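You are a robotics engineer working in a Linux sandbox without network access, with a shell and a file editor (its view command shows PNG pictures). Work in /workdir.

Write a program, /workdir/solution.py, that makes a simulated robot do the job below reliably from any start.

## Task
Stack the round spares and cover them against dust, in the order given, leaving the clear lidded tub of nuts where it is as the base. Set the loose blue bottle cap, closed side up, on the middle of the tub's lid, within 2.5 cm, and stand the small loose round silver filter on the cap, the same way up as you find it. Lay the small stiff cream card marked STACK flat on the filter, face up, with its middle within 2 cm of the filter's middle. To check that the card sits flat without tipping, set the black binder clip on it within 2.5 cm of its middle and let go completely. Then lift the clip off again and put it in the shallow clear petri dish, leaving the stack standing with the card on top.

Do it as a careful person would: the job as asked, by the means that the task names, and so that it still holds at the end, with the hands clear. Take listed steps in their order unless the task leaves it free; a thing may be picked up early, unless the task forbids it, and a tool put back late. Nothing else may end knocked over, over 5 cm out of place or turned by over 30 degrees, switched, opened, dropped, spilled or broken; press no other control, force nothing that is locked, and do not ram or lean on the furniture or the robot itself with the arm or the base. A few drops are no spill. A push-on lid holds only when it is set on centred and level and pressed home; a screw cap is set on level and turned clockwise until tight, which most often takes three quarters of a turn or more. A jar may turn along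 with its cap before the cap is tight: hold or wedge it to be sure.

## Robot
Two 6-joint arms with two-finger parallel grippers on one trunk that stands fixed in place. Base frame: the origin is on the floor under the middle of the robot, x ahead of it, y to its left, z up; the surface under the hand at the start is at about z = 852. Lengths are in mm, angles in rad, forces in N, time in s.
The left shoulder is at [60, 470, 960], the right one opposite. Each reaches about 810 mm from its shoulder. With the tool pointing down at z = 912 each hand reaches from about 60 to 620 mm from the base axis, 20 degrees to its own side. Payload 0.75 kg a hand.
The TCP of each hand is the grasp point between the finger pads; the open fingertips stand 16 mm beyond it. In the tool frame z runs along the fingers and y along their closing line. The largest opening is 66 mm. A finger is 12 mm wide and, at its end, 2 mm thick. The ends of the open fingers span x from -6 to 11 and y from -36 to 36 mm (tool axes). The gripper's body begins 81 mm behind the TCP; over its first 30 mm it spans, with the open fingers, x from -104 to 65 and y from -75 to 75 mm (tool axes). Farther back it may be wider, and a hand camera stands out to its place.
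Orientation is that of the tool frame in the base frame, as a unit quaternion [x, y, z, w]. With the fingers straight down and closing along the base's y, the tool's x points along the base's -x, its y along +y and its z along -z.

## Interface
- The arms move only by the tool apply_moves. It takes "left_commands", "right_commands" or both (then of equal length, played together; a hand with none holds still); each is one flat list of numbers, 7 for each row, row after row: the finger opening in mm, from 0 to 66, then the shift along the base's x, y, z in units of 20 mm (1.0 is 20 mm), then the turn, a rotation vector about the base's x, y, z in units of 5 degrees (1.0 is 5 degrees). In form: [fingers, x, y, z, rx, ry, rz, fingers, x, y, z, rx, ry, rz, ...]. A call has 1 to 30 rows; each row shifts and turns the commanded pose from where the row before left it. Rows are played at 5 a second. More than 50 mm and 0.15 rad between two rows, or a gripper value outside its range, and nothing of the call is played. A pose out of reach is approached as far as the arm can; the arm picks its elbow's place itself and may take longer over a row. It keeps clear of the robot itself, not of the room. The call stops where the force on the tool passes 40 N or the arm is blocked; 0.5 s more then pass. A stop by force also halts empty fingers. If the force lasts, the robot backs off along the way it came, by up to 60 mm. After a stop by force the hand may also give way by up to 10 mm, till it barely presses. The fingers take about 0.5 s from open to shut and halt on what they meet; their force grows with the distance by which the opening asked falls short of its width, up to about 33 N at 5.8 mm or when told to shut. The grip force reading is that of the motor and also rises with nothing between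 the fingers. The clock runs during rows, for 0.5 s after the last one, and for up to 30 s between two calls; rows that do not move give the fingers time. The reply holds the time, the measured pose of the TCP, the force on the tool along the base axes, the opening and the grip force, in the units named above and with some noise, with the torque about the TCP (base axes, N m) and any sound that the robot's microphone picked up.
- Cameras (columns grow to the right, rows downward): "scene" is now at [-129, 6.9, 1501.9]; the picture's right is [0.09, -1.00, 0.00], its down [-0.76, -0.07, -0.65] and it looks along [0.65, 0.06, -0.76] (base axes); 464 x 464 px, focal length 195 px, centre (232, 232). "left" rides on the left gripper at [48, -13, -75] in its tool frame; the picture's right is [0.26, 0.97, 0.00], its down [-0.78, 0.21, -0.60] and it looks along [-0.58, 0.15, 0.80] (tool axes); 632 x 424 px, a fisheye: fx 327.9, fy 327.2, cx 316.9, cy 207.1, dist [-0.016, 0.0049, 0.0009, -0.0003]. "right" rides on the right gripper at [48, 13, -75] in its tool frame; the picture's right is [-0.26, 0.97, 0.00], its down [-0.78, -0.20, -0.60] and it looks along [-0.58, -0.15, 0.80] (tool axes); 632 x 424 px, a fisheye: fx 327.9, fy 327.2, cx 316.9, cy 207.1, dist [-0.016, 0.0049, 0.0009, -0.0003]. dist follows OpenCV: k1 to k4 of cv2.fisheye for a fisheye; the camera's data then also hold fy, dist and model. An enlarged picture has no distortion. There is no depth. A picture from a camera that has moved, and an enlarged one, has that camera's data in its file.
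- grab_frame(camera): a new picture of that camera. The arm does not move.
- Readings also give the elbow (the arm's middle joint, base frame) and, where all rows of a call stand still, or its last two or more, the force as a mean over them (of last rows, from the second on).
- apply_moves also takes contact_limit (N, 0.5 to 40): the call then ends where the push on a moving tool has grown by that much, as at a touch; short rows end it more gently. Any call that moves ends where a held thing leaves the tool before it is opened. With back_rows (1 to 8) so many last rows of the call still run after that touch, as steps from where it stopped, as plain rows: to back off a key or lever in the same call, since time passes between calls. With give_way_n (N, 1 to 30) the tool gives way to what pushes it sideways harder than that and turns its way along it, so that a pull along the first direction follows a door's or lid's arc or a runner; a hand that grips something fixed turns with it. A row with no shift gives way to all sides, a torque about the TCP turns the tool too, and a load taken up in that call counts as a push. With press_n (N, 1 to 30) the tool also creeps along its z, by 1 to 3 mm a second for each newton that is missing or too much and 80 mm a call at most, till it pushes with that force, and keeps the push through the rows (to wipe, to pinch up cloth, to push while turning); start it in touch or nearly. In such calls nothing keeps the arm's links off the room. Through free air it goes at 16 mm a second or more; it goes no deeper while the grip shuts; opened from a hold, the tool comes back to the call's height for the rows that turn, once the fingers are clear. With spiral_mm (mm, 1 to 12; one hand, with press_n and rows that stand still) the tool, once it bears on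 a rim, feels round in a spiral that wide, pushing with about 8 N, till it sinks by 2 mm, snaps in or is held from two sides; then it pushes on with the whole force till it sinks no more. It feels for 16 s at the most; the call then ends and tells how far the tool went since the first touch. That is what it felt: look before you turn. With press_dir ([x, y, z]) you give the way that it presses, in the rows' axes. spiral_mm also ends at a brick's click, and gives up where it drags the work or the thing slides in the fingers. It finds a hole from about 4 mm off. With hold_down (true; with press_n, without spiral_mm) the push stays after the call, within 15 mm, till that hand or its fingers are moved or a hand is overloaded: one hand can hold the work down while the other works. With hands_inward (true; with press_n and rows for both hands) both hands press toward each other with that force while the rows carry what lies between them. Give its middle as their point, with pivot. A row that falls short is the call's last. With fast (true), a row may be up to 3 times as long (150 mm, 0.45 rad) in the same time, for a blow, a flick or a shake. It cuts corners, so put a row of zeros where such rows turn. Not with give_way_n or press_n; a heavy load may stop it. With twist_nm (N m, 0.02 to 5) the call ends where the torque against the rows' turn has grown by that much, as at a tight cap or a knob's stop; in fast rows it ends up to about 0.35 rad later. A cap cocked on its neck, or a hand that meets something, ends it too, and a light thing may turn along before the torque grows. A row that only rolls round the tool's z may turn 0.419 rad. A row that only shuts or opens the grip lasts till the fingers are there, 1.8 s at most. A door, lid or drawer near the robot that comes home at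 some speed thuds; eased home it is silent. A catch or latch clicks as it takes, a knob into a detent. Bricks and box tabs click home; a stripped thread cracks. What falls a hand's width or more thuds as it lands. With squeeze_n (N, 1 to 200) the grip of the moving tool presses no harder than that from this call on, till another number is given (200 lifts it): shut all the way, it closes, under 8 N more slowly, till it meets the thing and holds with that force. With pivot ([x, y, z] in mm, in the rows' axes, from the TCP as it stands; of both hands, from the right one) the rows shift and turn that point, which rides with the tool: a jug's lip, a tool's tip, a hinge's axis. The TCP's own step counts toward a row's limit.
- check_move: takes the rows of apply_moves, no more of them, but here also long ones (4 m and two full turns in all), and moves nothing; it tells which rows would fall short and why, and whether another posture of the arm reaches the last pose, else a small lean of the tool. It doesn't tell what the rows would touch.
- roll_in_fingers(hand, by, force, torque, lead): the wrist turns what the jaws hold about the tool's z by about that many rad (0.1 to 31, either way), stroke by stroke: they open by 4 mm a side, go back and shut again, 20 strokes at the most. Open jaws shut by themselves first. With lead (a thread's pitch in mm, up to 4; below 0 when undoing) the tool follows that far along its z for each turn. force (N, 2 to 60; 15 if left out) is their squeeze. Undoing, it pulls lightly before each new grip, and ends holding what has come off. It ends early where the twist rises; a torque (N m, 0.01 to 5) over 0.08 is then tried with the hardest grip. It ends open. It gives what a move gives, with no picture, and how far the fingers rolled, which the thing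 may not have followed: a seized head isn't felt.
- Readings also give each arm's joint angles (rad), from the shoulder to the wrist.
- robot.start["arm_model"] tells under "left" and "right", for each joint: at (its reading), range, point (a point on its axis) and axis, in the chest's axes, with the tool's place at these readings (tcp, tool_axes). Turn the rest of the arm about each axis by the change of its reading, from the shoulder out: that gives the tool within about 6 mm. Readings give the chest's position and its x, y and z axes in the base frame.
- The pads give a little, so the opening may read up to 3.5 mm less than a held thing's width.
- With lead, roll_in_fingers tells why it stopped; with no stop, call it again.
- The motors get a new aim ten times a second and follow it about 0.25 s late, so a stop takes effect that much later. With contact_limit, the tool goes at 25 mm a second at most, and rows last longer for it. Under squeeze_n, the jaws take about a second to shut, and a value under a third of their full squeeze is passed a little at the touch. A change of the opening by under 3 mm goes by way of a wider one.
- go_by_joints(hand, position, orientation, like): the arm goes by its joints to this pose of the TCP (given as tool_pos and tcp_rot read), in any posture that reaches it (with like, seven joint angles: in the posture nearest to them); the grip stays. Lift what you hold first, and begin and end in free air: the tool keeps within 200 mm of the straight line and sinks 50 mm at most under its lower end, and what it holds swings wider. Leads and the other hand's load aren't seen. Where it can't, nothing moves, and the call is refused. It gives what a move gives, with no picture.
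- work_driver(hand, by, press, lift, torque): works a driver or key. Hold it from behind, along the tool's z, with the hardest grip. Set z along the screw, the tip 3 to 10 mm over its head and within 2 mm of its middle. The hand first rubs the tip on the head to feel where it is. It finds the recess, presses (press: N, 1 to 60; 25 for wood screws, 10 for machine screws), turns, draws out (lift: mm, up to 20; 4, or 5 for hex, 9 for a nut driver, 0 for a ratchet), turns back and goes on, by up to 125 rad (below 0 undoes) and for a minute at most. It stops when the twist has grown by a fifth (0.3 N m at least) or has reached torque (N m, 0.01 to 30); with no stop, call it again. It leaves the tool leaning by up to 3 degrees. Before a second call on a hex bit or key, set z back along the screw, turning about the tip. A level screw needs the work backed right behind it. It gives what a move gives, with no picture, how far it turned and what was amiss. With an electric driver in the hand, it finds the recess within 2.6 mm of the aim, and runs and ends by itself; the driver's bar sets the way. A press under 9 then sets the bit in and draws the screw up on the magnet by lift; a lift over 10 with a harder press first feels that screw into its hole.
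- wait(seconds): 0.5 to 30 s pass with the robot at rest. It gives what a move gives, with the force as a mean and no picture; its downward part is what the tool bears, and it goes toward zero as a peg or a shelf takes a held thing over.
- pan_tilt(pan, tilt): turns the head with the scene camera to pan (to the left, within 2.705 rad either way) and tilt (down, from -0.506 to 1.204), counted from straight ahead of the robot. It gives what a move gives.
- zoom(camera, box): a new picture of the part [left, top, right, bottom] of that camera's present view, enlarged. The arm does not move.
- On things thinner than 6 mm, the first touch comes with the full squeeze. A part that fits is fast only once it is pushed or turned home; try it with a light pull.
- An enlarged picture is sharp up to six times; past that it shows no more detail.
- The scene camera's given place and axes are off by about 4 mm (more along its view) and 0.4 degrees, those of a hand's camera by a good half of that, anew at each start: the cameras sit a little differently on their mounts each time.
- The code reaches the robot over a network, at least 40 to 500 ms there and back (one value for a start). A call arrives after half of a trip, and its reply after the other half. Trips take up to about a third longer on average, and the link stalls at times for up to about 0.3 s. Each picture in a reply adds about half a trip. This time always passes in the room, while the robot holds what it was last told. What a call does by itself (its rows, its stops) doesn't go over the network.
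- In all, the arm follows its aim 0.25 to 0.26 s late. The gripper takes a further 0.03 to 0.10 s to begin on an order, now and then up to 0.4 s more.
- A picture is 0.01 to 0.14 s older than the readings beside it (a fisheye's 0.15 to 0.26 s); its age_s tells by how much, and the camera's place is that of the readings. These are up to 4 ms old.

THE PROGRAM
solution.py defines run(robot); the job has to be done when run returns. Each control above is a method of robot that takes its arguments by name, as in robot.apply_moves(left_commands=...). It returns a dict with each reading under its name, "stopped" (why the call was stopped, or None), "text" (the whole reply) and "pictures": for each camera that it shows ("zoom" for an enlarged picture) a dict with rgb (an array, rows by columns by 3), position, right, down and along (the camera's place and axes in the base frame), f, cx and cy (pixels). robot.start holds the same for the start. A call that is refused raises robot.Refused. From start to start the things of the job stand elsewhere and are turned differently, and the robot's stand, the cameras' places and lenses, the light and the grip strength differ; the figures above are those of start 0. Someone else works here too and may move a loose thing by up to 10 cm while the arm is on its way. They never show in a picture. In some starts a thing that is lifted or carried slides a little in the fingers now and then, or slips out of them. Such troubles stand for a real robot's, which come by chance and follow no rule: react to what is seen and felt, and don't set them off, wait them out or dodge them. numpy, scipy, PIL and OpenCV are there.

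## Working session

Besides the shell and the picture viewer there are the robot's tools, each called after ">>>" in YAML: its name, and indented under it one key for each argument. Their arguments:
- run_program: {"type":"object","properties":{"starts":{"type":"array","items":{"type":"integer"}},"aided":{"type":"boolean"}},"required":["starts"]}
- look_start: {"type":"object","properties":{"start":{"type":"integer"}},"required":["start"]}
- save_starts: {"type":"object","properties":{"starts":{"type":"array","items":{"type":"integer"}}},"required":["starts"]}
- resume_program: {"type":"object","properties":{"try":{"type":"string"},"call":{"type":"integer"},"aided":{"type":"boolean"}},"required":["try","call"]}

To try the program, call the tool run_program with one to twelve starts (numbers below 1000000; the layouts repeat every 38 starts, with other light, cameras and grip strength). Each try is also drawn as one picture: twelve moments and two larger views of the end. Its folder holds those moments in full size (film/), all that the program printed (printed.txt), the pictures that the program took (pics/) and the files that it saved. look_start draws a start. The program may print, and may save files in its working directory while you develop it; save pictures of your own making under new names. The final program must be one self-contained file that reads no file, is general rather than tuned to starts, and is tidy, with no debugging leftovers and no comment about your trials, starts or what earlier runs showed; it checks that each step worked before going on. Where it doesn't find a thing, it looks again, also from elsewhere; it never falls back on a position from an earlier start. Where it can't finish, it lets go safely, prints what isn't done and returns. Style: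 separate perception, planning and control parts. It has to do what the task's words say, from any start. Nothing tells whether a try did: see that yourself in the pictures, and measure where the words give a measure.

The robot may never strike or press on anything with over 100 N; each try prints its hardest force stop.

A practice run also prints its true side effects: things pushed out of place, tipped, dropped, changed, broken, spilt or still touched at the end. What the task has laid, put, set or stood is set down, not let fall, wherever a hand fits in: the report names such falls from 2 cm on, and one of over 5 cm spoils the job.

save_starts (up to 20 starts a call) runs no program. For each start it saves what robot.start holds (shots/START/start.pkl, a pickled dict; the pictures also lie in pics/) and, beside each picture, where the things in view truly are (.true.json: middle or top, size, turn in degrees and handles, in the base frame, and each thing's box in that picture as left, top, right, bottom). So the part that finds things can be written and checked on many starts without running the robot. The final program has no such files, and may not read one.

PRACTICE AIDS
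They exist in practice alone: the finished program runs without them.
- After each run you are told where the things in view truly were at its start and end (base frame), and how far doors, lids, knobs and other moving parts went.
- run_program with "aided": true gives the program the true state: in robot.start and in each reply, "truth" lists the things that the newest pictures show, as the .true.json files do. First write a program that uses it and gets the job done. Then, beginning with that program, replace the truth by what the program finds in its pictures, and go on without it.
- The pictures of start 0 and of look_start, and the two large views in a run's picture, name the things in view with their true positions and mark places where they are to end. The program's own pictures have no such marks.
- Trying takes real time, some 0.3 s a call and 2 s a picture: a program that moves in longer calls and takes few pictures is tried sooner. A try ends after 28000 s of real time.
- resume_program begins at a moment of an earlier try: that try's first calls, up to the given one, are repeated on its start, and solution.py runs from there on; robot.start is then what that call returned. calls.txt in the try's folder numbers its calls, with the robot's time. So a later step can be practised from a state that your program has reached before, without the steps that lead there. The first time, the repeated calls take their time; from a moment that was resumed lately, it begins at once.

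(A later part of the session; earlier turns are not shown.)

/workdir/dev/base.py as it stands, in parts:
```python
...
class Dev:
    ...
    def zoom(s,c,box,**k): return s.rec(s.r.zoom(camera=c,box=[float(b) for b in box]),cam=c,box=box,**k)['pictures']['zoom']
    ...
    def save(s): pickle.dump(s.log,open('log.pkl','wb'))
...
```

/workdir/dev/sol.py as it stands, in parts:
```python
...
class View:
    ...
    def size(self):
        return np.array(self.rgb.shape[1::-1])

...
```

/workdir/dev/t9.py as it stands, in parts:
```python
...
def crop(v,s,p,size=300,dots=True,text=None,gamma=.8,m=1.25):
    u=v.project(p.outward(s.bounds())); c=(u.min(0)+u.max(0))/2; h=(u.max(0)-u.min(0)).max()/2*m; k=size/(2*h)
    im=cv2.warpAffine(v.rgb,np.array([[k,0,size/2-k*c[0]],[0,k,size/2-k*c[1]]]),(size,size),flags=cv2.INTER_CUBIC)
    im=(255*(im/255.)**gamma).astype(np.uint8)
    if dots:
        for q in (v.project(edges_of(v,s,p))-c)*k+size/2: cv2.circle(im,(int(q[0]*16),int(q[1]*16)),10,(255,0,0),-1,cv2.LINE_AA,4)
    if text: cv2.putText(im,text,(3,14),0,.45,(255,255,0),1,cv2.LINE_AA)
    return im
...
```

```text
truly, parts that move: clip jaw turns from 0 (shut) to 35 (open) degrees: -0 at the start, -0 to -0 on the way, -0 at the end; tool drawer slides from 0 (shut) to 360 (open) mm: 0 at the start, 0 to 0 on the way, 0 at the end; right lid latch turns from 0 (shut) to 90 (open) degrees: 90 at the start, 90 to 90 on the way, 90 at the end; toolbox lid turns from 0 (shut) to 105 (open) degrees: -0 at the start, -0 to -0 on the way, -0 at the end; toolbox handle turns from 0 (shut) to 95 (open) degrees: -0 at the start, -0 to -0 on the way, -0 at the end; right toolbox latch turns from 0 (shut) to 100 (open) degrees: -0 at the start, -0 to -0 on the way, -0 at the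 end; left toolbox latch turns from 0 (shut) to 100 (open) degrees: -0 at the start, -0 to -0 on the way, -0 at the end
Done: set the cap on the tub's lid (1 mm off the middle)
Done: stand the filter on the cap (2 mm off the middle)
Done: lay the card on the filter (3 mm off the middle)
Done: set the clip on the card and let go (10 mm off the middle)
Done: put the clip in the dish (6 mm off the middle)
Done: leave the stack standing with the card on top (5 mm off the middle)
The stack stands with the card on top, and the clip is in the dish.

start 153: the program ran to its end; ended at 365 s after 198 calls; force stops 0; side effects: none; picture: runs/054_start153/film.png
truly, at the start (base frame, mm): cap middle [600.0, 200.0, 865.0], turned -90.0 degrees; tub lid middle [635.0, 54.0, 973.0], turned 50.0 degrees; spare filter middle [392.0, 239.0, 863.0], turned -124.0 degrees; sample card middle [420.0, -255.0, 918.0], turned -90.0 degrees; binder clip middle [498.0, -122.0, 858.0], turned -145.0 degrees; weighing dish top [402.0, 94.0, 856.0], turned 49.0 degrees; read key middle [293.0, 755.0, 1128.0], slid to -0.0 (shut 0.0, open 2.0); span key middle [294.0, 792.0, 1128.0], slid to -0.0 (shut 0.0, open 2.0); pump button middle [274.0, 697.0, 1042.0], slid to -0.0 (shut 0.0, open 2.0); zero key middle [294.0, 829.0, 1128.0], slid to -0.0 (shut 0.0, open 2.0); right lid latch middle [298.0, 635.0, 978.0], turned to 90.0 degrees (shut 0.0, open 90.0); print button middle [275.0, 792.0, 1042.0], slid to -0.0 (shut 0.0, open 2.0); ignite key middle [295.0, 867.0, 1128.0], slid to -0.0 (shut 0.0, open 2.0); analyser lid middle [330.0, 882.0, 1181.0], turned to 183.5 degrees (shut 0.0, open 184.0); printer flap middle [273.0, 745.0, 985.0], turned to -0.0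 degrees (shut 0.0, open 80.0); clip jaw middle [498.0, -123.0, 864.0], turned to -0.0 degrees (shut 0.0, open 35.0)
truly, at the end (base frame, mm): cap middle [622.0, 61.0, 987.0], turned -82.0 degrees; tub lid middle [634.0, 54.0, 973.0], turned 49.0 degrees; spare filter middle [620.0, 62.0, 1011.0], turned -94.0 degrees; sample card middle [618.0, 62.0, 1023.0], turned -68.0 degrees; binder clip middle [403.0, 97.0, 862.0], turned -173.0 degrees; weighing dish top [399.0, 94.0, 856.0], turned 49.0 degrees; right lid latch middle [298.0, 635.0, 978.0], turned to 90.0 degrees (shut 0.0, open 90.0); box of nitrile gloves middle [420.0, -320.0, 885.0], turned -90.0 degrees; left toolbox latch middle [582.0, -439.0, 991.0], turned to -0.0 degrees (shut 0.0, open 100.0); printer flap middle [273.0, 745.0, 985.0], turned to -0.0 degrees (shut 0.0, open 80.0)
truly, parts that move: read key slides from 0 (shut) to 2 (open) mm: -0 at the start, -0 to -0 on the way, -0 at the end; span key slides from 0 (shut) to 2 (open) mm: -0 at the start, -0 to -0 on the way, -0 at the end; pump button slides from 0 (shut) to 2 (open) mm: -0 at the start, -0 to -0 on the way, -0 at the end; zero key slides from 0 (shut) to 2 (open) mm: -0 at the start, -0 to -0 on the way, -0 at the end; right lid latch turns from 0 (shut) to 90 (open) degrees: 90 at the start, 90 to 90 on the way, 90 at the end; print button slides from 0 (shut) to 2 (open) mm: -0 at the start, -0 to -0 on the way, -0 at the end; ignite key slides from 0 (shut) to 2 (open) mm: -0 at the start, -0 to -0 on the way, -0 at the end; analyser lid turns from 0 (shut) to 184 (open) degrees: 183.5 at the start, 183.5 to 183.5 on the way, 183.5 at the end
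Done: set the cap on the tub's lid (15 mm off the middle)
Done: stand the filter on the cap (0 mm off the middle)
Done: lay the card on the filter (2 mm off the middle)
Done: set the clip on the card and let go (0 mm off the middle)
Done: put the clip in the dish (3 mm off the middle)
Done: leave the stack standing with the card on top (4 mm off the middle)
The stack stands with the card on top, and the clip is in the dish.

start 155: the program ran to its end; ended at 379 s after 214 calls; force stops 0; side effects: none; picture: runs/054_start155/film.png
truly, at the start (base frame, mm): cap middle [600.0, 200.0, 865.0], turned -90.0 degrees; tub lid middle [559.0, 75.0, 973.0], turned -123.0 degrees; spare filter middle [415.0, 253.0, 863.0], turned -10.0 degrees; sample card middle [420.0, -255.0, 918.0], turned -90.0 degrees; binder clip middle [424.0, -162.0, 858.0], turned 40.0 degrees; weighing dish top [404.0, 91.0, 856.0], turned 143.0 degrees; read key middle [293.0, 755.0, 1128.0], slid to -0.0 (shut 0.0, open 2.0); pump button middle [273.0, 697.0, 1042.0], slid to -0.0 (shut 0.0, open 2.0); span key middle [293.0, 792.0, 1128.0], slid to -0.0 (shut 0.0, open 2.0); zero key middle [294.0, 830.0, 1128.0], slid to -0.0 (shut 0.0, open 2.0); right lid latch middle [297.0, 635.0, 978.0], turned to 90.0 degrees (shut 0.0, open 90.0); print button middle [275.0, 793.0, 1042.0], slid to -0.0 (shut 0.0, open 2.0); clip jaw middle [423.0, -161.0, 864.0], turned to -0.0 degrees (shut 0.0, open 35.0); printer flap middle [272.0, 745.0, 985.0], turned to -0.0 degrees (shut 0.0, open 80.0); ignite key middle [295.0, 867.0, 1128.0], slid to -0.0 (shut 0.0, open 2.0); analyser lid middle [330.0, 882.0, 1181.0], turned to 183.5 degrees (shut 0.0, open 184.0)
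truly, at the end (base frame, mm): cap middle [558.0, 76.0, 987.0], turned -91.0 degrees; tub lid middle [558.0, 76.0, 973.0], turned -122.0 degrees; spare filter middle [556.0, 78.0, 1011.0], turned -32.0 degrees; sample card middle [553.0, 77.0, 1023.0], turned -76.0 degrees; binder clip middle [409.0, 91.0, 862.0], turned 75.0 degrees; weighing dish top [403.0, 91.0, 856.0], turned 144.0 degrees; right lid latch middle [297.0, 635.0, 978.0], turned to 90.0 degrees (shut 0.0, open 90.0); box of nitrile gloves middle [420.0, -320.0, 885.0], turned -90.0 degrees; left toolbox latch middle [582.0, -439.0, 991.0], turned to -0.0 degrees (shut 0.0, open 100.0); printer flap middle [272.0, 745.0, 985.0], turned to -0.0 degrees (shut 0.0, open 80.0)
truly, parts that move: read key slides from 0 (shut) to 2 (open) mm: -0 at the start, -0 to -0 on the way, -0 at the end; pump button slides from 0 (shut) to 2 (open) mm: -0 at the start, -0 to -0 on the way, -0 at the end; span key slides from 0 (shut) to 2 (open) mm: -0 at the start, -0 to -0 on the way, -0 at the end; zero key slides from 0 (shut) to 2 (open) mm: -0 at the start, -0 to -0 on the way, -0 at the end; right lid latch turns from 0 (shut) to 90 (open) degrees: 90 at the start, 90 to 90 on the way, 90 at the end; print button slides from 0 (shut) to 2 (open) mm: -0 at the start, -0 to -0 on the way, -0 at the end; clip jaw turns from 0 (shut) to 35 (open) degrees: -0 at the start, -0 to -0 on the way, -0 at the end; printer flap turns from 0 (shut) to 80 (open) degrees: -0 at the start, -0 to -0 on the way, -0 at the end
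Done: set the cap on the tub's lid (1 mm off the middle)
Trouble: the filter is not where it was
Done: stand the filter on the cap (1 mm off the middle)
Done: lay the card on the filter (3 mm off the middle)
Done: set the clip on the card and let go (10 mm off the middle)
Done: put the clip in the dish (5 mm off the middle)
Done: leave the stack standing with the card on top (5 mm off the middle)
The stack stands with the card on top, and the clip is in the dish.

start 157: the program ran to its end; ended at 356 s after 194 calls; force stops 0; side effects: none; picture: runs/054_start157/film.png
truly, at the start (base frame, mm): cap middle [550.0, 250.0, 865.0], turned -90.0 degrees; tub lid middle [540.0, 127.0, 973.0], turned 172.0 degrees; spare filter middle [478.0, 366.0, 863.0], turned 3.0 degrees; sample card middle [370.0, -205.0, 918.0], turned -90.0 degrees; binder clip middle [381.0, -114.0, 858.0], turned -11.0 degrees; weighing dish top [354.0, 71.0, 856.0], turned -173.0 degrees; read key middle [243.0, 805.0, 1128.0], slid to -0.0 (shut 0.0, open 2.0); span key middle [244.0, 842.0, 1128.0], slid to -0.0 (shut 0.0, open 2.0); pump button middle [224.0, 747.0, 1042.0], slid to -0.0 (shut 0.0, open 2.0); right lid latch middle [248.0, 685.0, 978.0], turned to 90.0 degrees (shut 0.0, open 90.0); printer flap middle [223.0, 795.0, 985.0], turned to 0.0 degrees (shut 0.0, open 80.0); analyser lid middle [280.0, 932.0, 1181.0], turned to 183.5 degrees (shut 0.0, open 184.0); clip jaw middle [381.0, -113.0, 864.0], turned to -0.0 degrees (shut 0.0, open 35.0); box of nitrile gloves middle [370.0, -270.0, 885.0], turned -90.0 degrees; petri dish middle [354.0, 71.0, 859.0], turned -173.0 degrees; power button middle [225.0, 813.0, 914.0], slid to -0.0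 (shut 0.0, open 2.0)
truly, at the end (base frame, mm): cap middle [538.0, 127.0, 987.0], turned -90.0 degrees; tub lid middle [537.0, 130.0, 973.0], turned 172.0 degrees; spare filter middle [536.0, 129.0, 1011.0], turned 3.0 degrees; sample card middle [535.0, 129.0, 1023.0], turned -68.0 degrees; binder clip middle [355.0, 64.0, 862.0], turned 0.0 degrees; weighing dish top [354.0, 71.0, 856.0], turned -173.0 degrees; left toolbox latch middle [532.0, -389.0, 991.0], turned to -0.0 degrees (shut 0.0, open 100.0); box of nitrile gloves middle [370.0, -270.0, 885.0], turned -90.0 degrees; right lid latch middle [248.0, 685.0, 978.0], turned to 90.0 degrees (shut 0.0, open 90.0); mains adaptor middle [504.0, -436.0, 873.0], turned -90.0 degrees; toolbox lid middle [629.0, -510.0, 1020.0], turned to -0.0 degrees (shut 0.0, open 105.0); tube cap middle [588.0, 518.0, 953.0], turned -90.0 degrees; right toolbox latch middle [542.0, -629.0, 991.0], turned to -0.0 degrees (shut 0.0, open 100.0); toolbox handle middle [648.0, -509.0, 1033.0], turned to -0.0 degrees (shut 0.0, open 95.0); result slip middle [497.0, -290.0, 852.0], its own corners [[472.0, -210.0, 852.0], [472.0, -370.0, 852.0], [522.0, -370.0, 853.0], [522.0, -210.0, 852.0]], 100% lying open
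truly, parts that move: read key slides from 0 (shut) to 2 (open) mm: -0 at the start, -0 to -0 on the way, -0 at the end; span key slides from 0 (shut) to 2 (open) mm: -0 at the start, -0 to -0 on the way, -0 at the end; pump button slides from 0 (shut) to 2 (open) mm: -0 at the start, -0 to -0 on the way, -0 at the end; right lid latch turns from 0 (shut) to 90 (open) degrees: 90 at the start, 90 to 90 on the way, 90 at the end; printer flap turns from 0 (shut) to 80 (open) degrees: 0 at the start, 0 to 0 on the way, 0 at the end; analyser lid turns from 0 (shut) to 184 (open) degrees: 183.5 at the start, 183.5 to 183.5 on the way, 183.5 at the end; clip jaw turns from 0 (shut) to 35 (open) degrees: -0 at the start, -0 to -0 on the way, -0 at the end; power button slides from 0 (shut) to 2 (open) mm: -0 at the start, -0 to -0 on the way, -0 at the end
Done: set the cap on the tub's lid (2 mm off the middle)
Done: stand the filter on the cap (2 mm off the middle)
Done: lay the card on the filter (1 mm off the middle)
Done: set the clip on the card and let go (4 mm off the middle)
Done: put the clip in the dish (6 mm off the middle)
Done: leave the stack standing with the card on top (2 mm off the middle)
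The stack stands with the card on top, and the clip is in the dish.

start 159: the program ran to its end; ended at 449 s after 250 calls; force stops 0; side effects: none; picture: runs/054_start159/film.png
truly, at the start (base frame, mm): cap middle [650.0, 200.0, 865.0], turned -90.0 degrees; tub lid middle [620.0, 85.0, 973.0], turned -154.0 degrees; spare filter middle [504.0, 265.0, 863.0], turned 32.0 degrees; sample card middle [470.0, -255.0, 918.0], turned -90.0 degrees; weighing dish top [402.0, 49.0, 856.0], turned -121.0 degrees; read key middle [343.0, 755.0, 1128.0], slid to -0.0 (shut 0.0, open 2.0); pump button middle [323.0, 697.0, 1042.0], slid to -0.0 (shut 0.0, open 2.0); span key middle [343.0, 792.0, 1128.0], slid to -0.0 (shut 0.0, open 2.0); right lid latch middle [348.0, 635.0, 978.0], turned to 90.0 degrees (shut 0.0, open 90.0); zero key middle [344.0, 829.0, 1128.0], slid to -0.0 (shut 0.0, open 2.0); print button middle [325.0, 793.0, 1042.0], slid to -0.0 (shut 0.0, open 2.0); printer flap middle [322.0, 745.0, 985.0], turned to -0.0 degrees (shut 0.0, open 80.0); ignite key middle [345.0, 867.0, 1128.0], slid to -0.0 (shut 0.0, open 2.0); analyser lid middle [380.0, 882.0, 1181.0], turned to 183.5 degrees (shut 0.0, open 184.0); box of nitrile gloves middle [470.0, -320.0, 885.0], turned -90.0 degrees; power button middle [325.0, 763.0, 914.0], slid to -0.0 (shut 0.0, open 2.0)
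truly, at the end (base frame, mm): cap middle [616.0, 88.0, 987.0], turned -82.0 degrees; tub lid middle [619.0, 86.0, 973.0], turned -154.0 degrees; spare filter middle [616.0, 90.0, 1011.0], turned 62.0 degrees; sample card middle [613.0, 89.0, 1023.0], turned -68.0 degrees; binder clip middle [398.0, 50.0, 862.0], turned -172.0 degrees; weighing dish top [395.0, 48.0, 856.0], turned -121.0 degrees; right lid latch middle [348.0, 635.0, 978.0], turned to 90.0 degrees (shut 0.0, open 90.0); box of nitrile gloves middle [470.0, -320.0, 885.0], turned -90.0 degrees; read key middle [343.0, 755.0, 1128.0], slid to -0.0 (shut 0.0, open 2.0); left toolbox latch middle [632.0, -439.0, 991.0], turned to -0.0 degrees (shut 0.0, open 100.0); printer flap middle [322.0, 745.0, 985.0], turned to -0.0 degrees (shut 0.0, open 80.0)
truly, parts that move: read key slides from 0 (shut) to 2 (open) mm: -0 at the start, -0 to -0 on the way, -0 at the end; pump button slides from 0 (shut) to 2 (open) mm: -0 at the start, -0 to -0 on the way, -0 at the end; span key slides from 0 (shut) to 2 (open) mm: -0 at the start, -0 to -0 on the way, -0 at the end; right lid latch turns from 0 (shut) to 90 (open) degrees: 90 at the start, 90 to 90 on the way, 90 at the end; zero key slides from 0 (shut) to 2 (open) mm: -0 at the start, -0 to -0 on the way, -0 at the end; print button slides from 0 (shut) to 2 (open) mm: -0 at the start, -0 to -0 on the way, -0 at the end; printer flap turns from 0 (shut) to 80 (open) degrees: -0 at the start, -0 to -0 on the way, -0 at the end; ignite key slides from 0 (shut) to 2 (open) mm: -0 at the start, -0 to -0 on the way, -0 at the end
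Done: set the cap on the tub's lid (5 mm off the middle)
Done: stand the filter on the cap (2 mm off the middle)
Done: lay the card on the filter (4 mm off the middle)
Done: set the clip on the card and let go (3 mm off the middle)
Done: put the clip in the dish (4 mm off the middle)
Done: leave the stack standing with the card on top (4 mm off the middle)
The stack stands with the card on top, and the clip is in the dish.

start 161: the program ran to its end; ended at 453 s after 227 calls; force stops 0; side effects: none; picture: runs/054_start161/film.png
truly, at the start (base frame, mm): cap middle [650.0, 250.0, 865.0], turned -90.0 degrees; tub lid middle [577.0, 87.0, 973.0], turned 88.0 degrees; spare filter middle [576.0, 215.0, 863.0], turned -92.0 degrees; sample card middle [470.0, -205.0, 918.0], turned -90.0 degrees; binder clip middle [458.0, -117.0, 858.0], turned 174.0 degrees; weighing dish top [408.0, 24.0, 856.0], turned 45.0 degrees; pump button middle [324.0, 747.0, 1042.0], slid to -0.0 (shut 0.0, open 2.0); right lid latch middle [348.0, 685.0, 978.0], turned to 90.0 degrees (shut 0.0, open 90.0); printer flap middle [323.0, 795.0, 985.0], turned to 0.0 degrees (shut 0.0, open 80.0); analyser lid middle [380.0, 932.0, 1181.0], turned to 183.5 degrees (shut 0.0, open 184.0); clip jaw middle [458.0, -117.0, 864.0], turned to -0.0 degrees (shut 0.0, open 35.0); petri dish middle [408.0, 24.0, 859.0], turned 45.0 degrees; box of nitrile gloves middle [470.0, -270.0, 885.0], turned -90.0 degrees; dust cap middle [321.0, 946.0, 916.0], turned -91.0 degrees; right fuse cap middle [323.0, 984.0, 915.0], turned -91.0 degrees; left fuse cap middle [324.0, 1013.0, 915.0], turned -91.0 degrees
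truly, at the end (base frame, mm): cap middle [576.0, 93.0, 987.0], turned -88.0 degrees; tub lid middle [573.0, 90.0, 973.0], turned 88.0 degrees; spare filter middle [574.0, 91.0, 1011.0], turned -70.0 degrees; sample card middle [571.0, 91.0, 1023.0], turned -67.0 degrees; binder clip middle [406.0, 24.0, 862.0], turned -112.0 degrees; weighing dish top [408.0, 24.0, 856.0], turned 45.0 degrees; right lid latch middle [348.0, 685.0, 978.0], turned to 90.0 degrees (shut 0.0, open 90.0); box of nitrile gloves middle [470.0, -270.0, 885.0], turned -90.0 degrees; left toolbox latch middle [632.0, -389.0, 991.0], turned to -0.0 degrees (shut 0.0, open 100.0)
truly, parts that move: pump button slides from 0 (shut) to 2 (open) mm: -0 at the start, -0 to -0 on the way, -0 at the end; right lid latch turns from 0 (shut) to 90 (open) degrees: 90 at the start, 90 to 90 on the way, 90 at the end; printer flap turns from 0 (shut) to 80 (open) degrees: 0 at the start, 0 to 0 on the way, 0 at the end; analyser lid turns from 0 (shut) to 184 (open) degrees: 183.5 at the start, 183.5 to 183.5 on the way, 183.5 at the end; clip jaw turns from 0 (shut) to 35 (open) degrees: -0 at the start, -0 to -0 on the way, -0 at the end; left toolbox latch turns from 0 (shut) to 100 (open) degrees: -0 at the start, -0 to -0 on the way, -0 at the end; toolbox lid turns from 0 (shut) to 105 (open) degrees: -0 at the start, -0 to -0 on the way, -0 at the end; toolbox handle turns from 0 (shut) to 95 (open) degrees: -0 at the start, -0 to -0 on the way, -0 at the end
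Done: set the cap on the tub's lid (3 mm off the middle)
Done: stand the filter on the cap (2 mm off the middle)
Done: lay the card on the filter (3 mm off the middle)
Done: set the clip on the card and let go (5 mm off the middle)
Done: put the clip in the dish (1 mm off the middle)
Done: leave the stack standing with the card on top (5 mm off the middle)
The stack stands with the card on top, and the clip is in the dish.
```

```bash
cd /workdir && python3 - <<'E'
import glob
from PIL import Image, ImageDraw
z=sorted(p for p in glob.glob('/workdir/runs/054_start143/pics/*.png') if 'zoom' in p)
sel=z[-30:-2]
W=180
sheet=Image.new('RGB',(7*W,4*W))
for k,p in enumerate(sel):
    im=Image.open(p).convert('RGB').resize((W,W))
    ImageDraw.Draw(im).text((4,4),p.split('/')[-1][:3],fill=(255,0,0))
    sheet.paste(im,((k%7)*W,(k//7)*W))
sheet.save('/workdir/view/a.png')
runs=sorted(r for r in glob.glob('/workdir/runs/05[234]_start*') if glob.glob(r+'/pics/*zoom.png'))
W=126
sheet=Image.new('RGB',(10*W,6*W))
for i,r in enumerate(runs):
    for k,p in enumerate(sorted(glob.glob(r+'/pics/*zoom.png'))[-2:]):
        im=Image.open(p).convert('RGB'); w=im.size[0]
        im=im.crop((w//5,w//5,4*w//5,4*w//5)).resize((W,W))
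        ImageDraw.Draw(im).text((3,2),r.split('start')[-1],fill=(255,0,0))
        sheet.paste(im,((i%10)*W,((i//10)*2+k)*W))
sheet.save('/workdir/view/b.png'); print(len(runs))
E
```

```text
30
```

View /workdir/view/a.png

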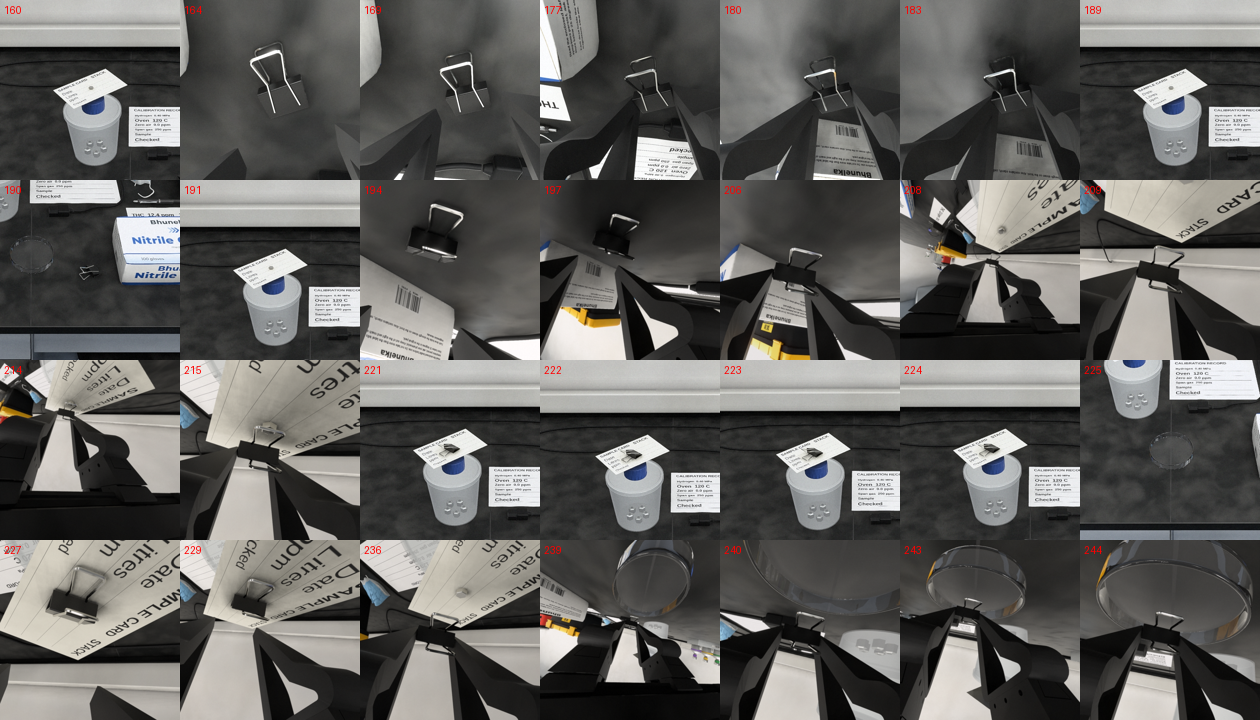

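View /workdir/view/b.png

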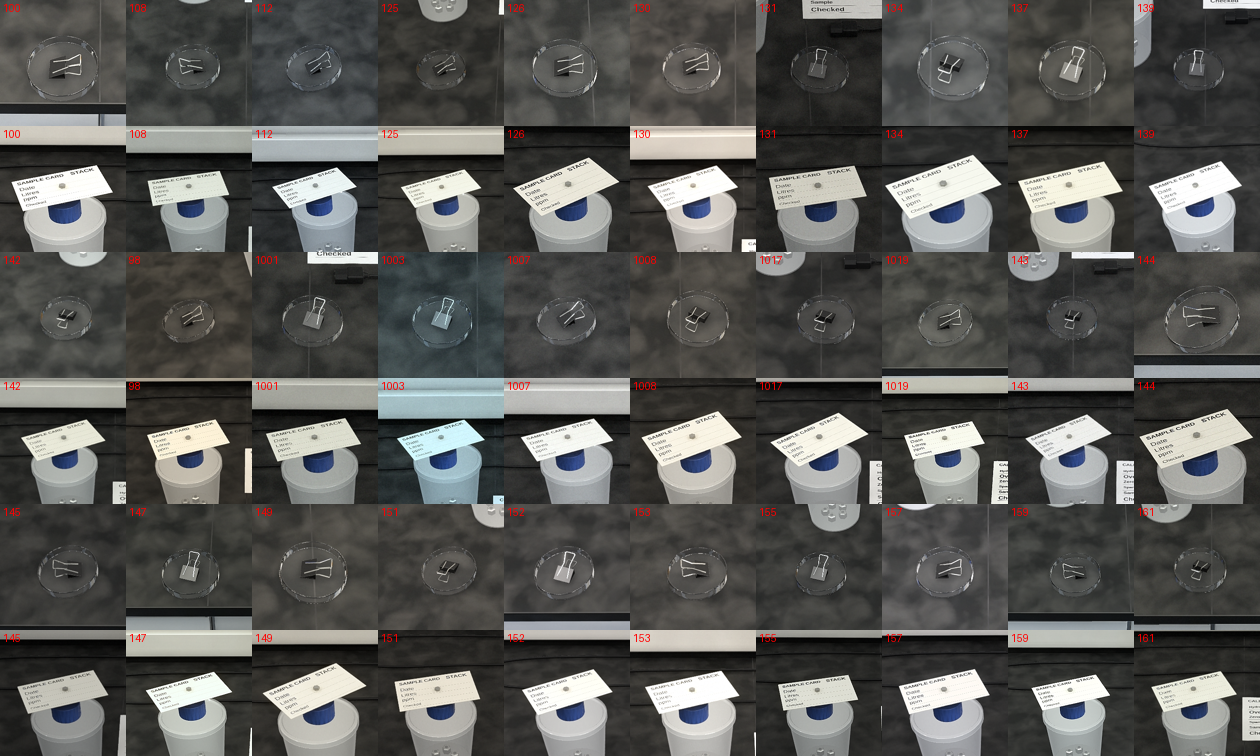

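```bash
cd /workdir && cmp solution.py runs/054_start161/solution.py && cmp solution.py runs/052_start98/solution.py && echo same; for r in runs/04[0-9]*; do a=$( [ -f $r/log.txt ] && grep -c TRUE $r/log.txt || true ); if [ "${a:-0}" = 0 ]; then echo "$r: $(tail -1 $r/printed.txt | cut -c1-50)"; fi; done
```

```text
same
runs/042_start102: Not done: leave the stack standing with the card o
runs/042_start103: The stack stands with the card on top, and the cli
runs/042_start104: The stack stands with the card on top, and the cli
runs/042_start105: The stack stands with the card on top, and the cli
runs/042_start106: The stack stands with the card on top, and the cli
runs/042_start107: The stack stands with the card on top, and the cli
runs/042_start109: The stack stands with the card on top, and the cli
runs/042_start110: The stack stands with the card on top, and the cli
runs/042_start111: The stack stands with the card on top, and the cli
runs/044_start102: {'name': 'clip jaw', 'centre': [670.0, 126.0, 1041
runs/049_start113: The stack stands with the card on top, and the cli
runs/049_start114: The stack stands with the card on top, and the cli
runs/049_start117: Not done: leave the stack standing with the card o
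runs/049_start119: The stack stands with the card on top, and the cli
runs/049_start121: The stack stands with the card on top, and the cli
runs/049_start123: The stack stands with the card on top, and the cli
```

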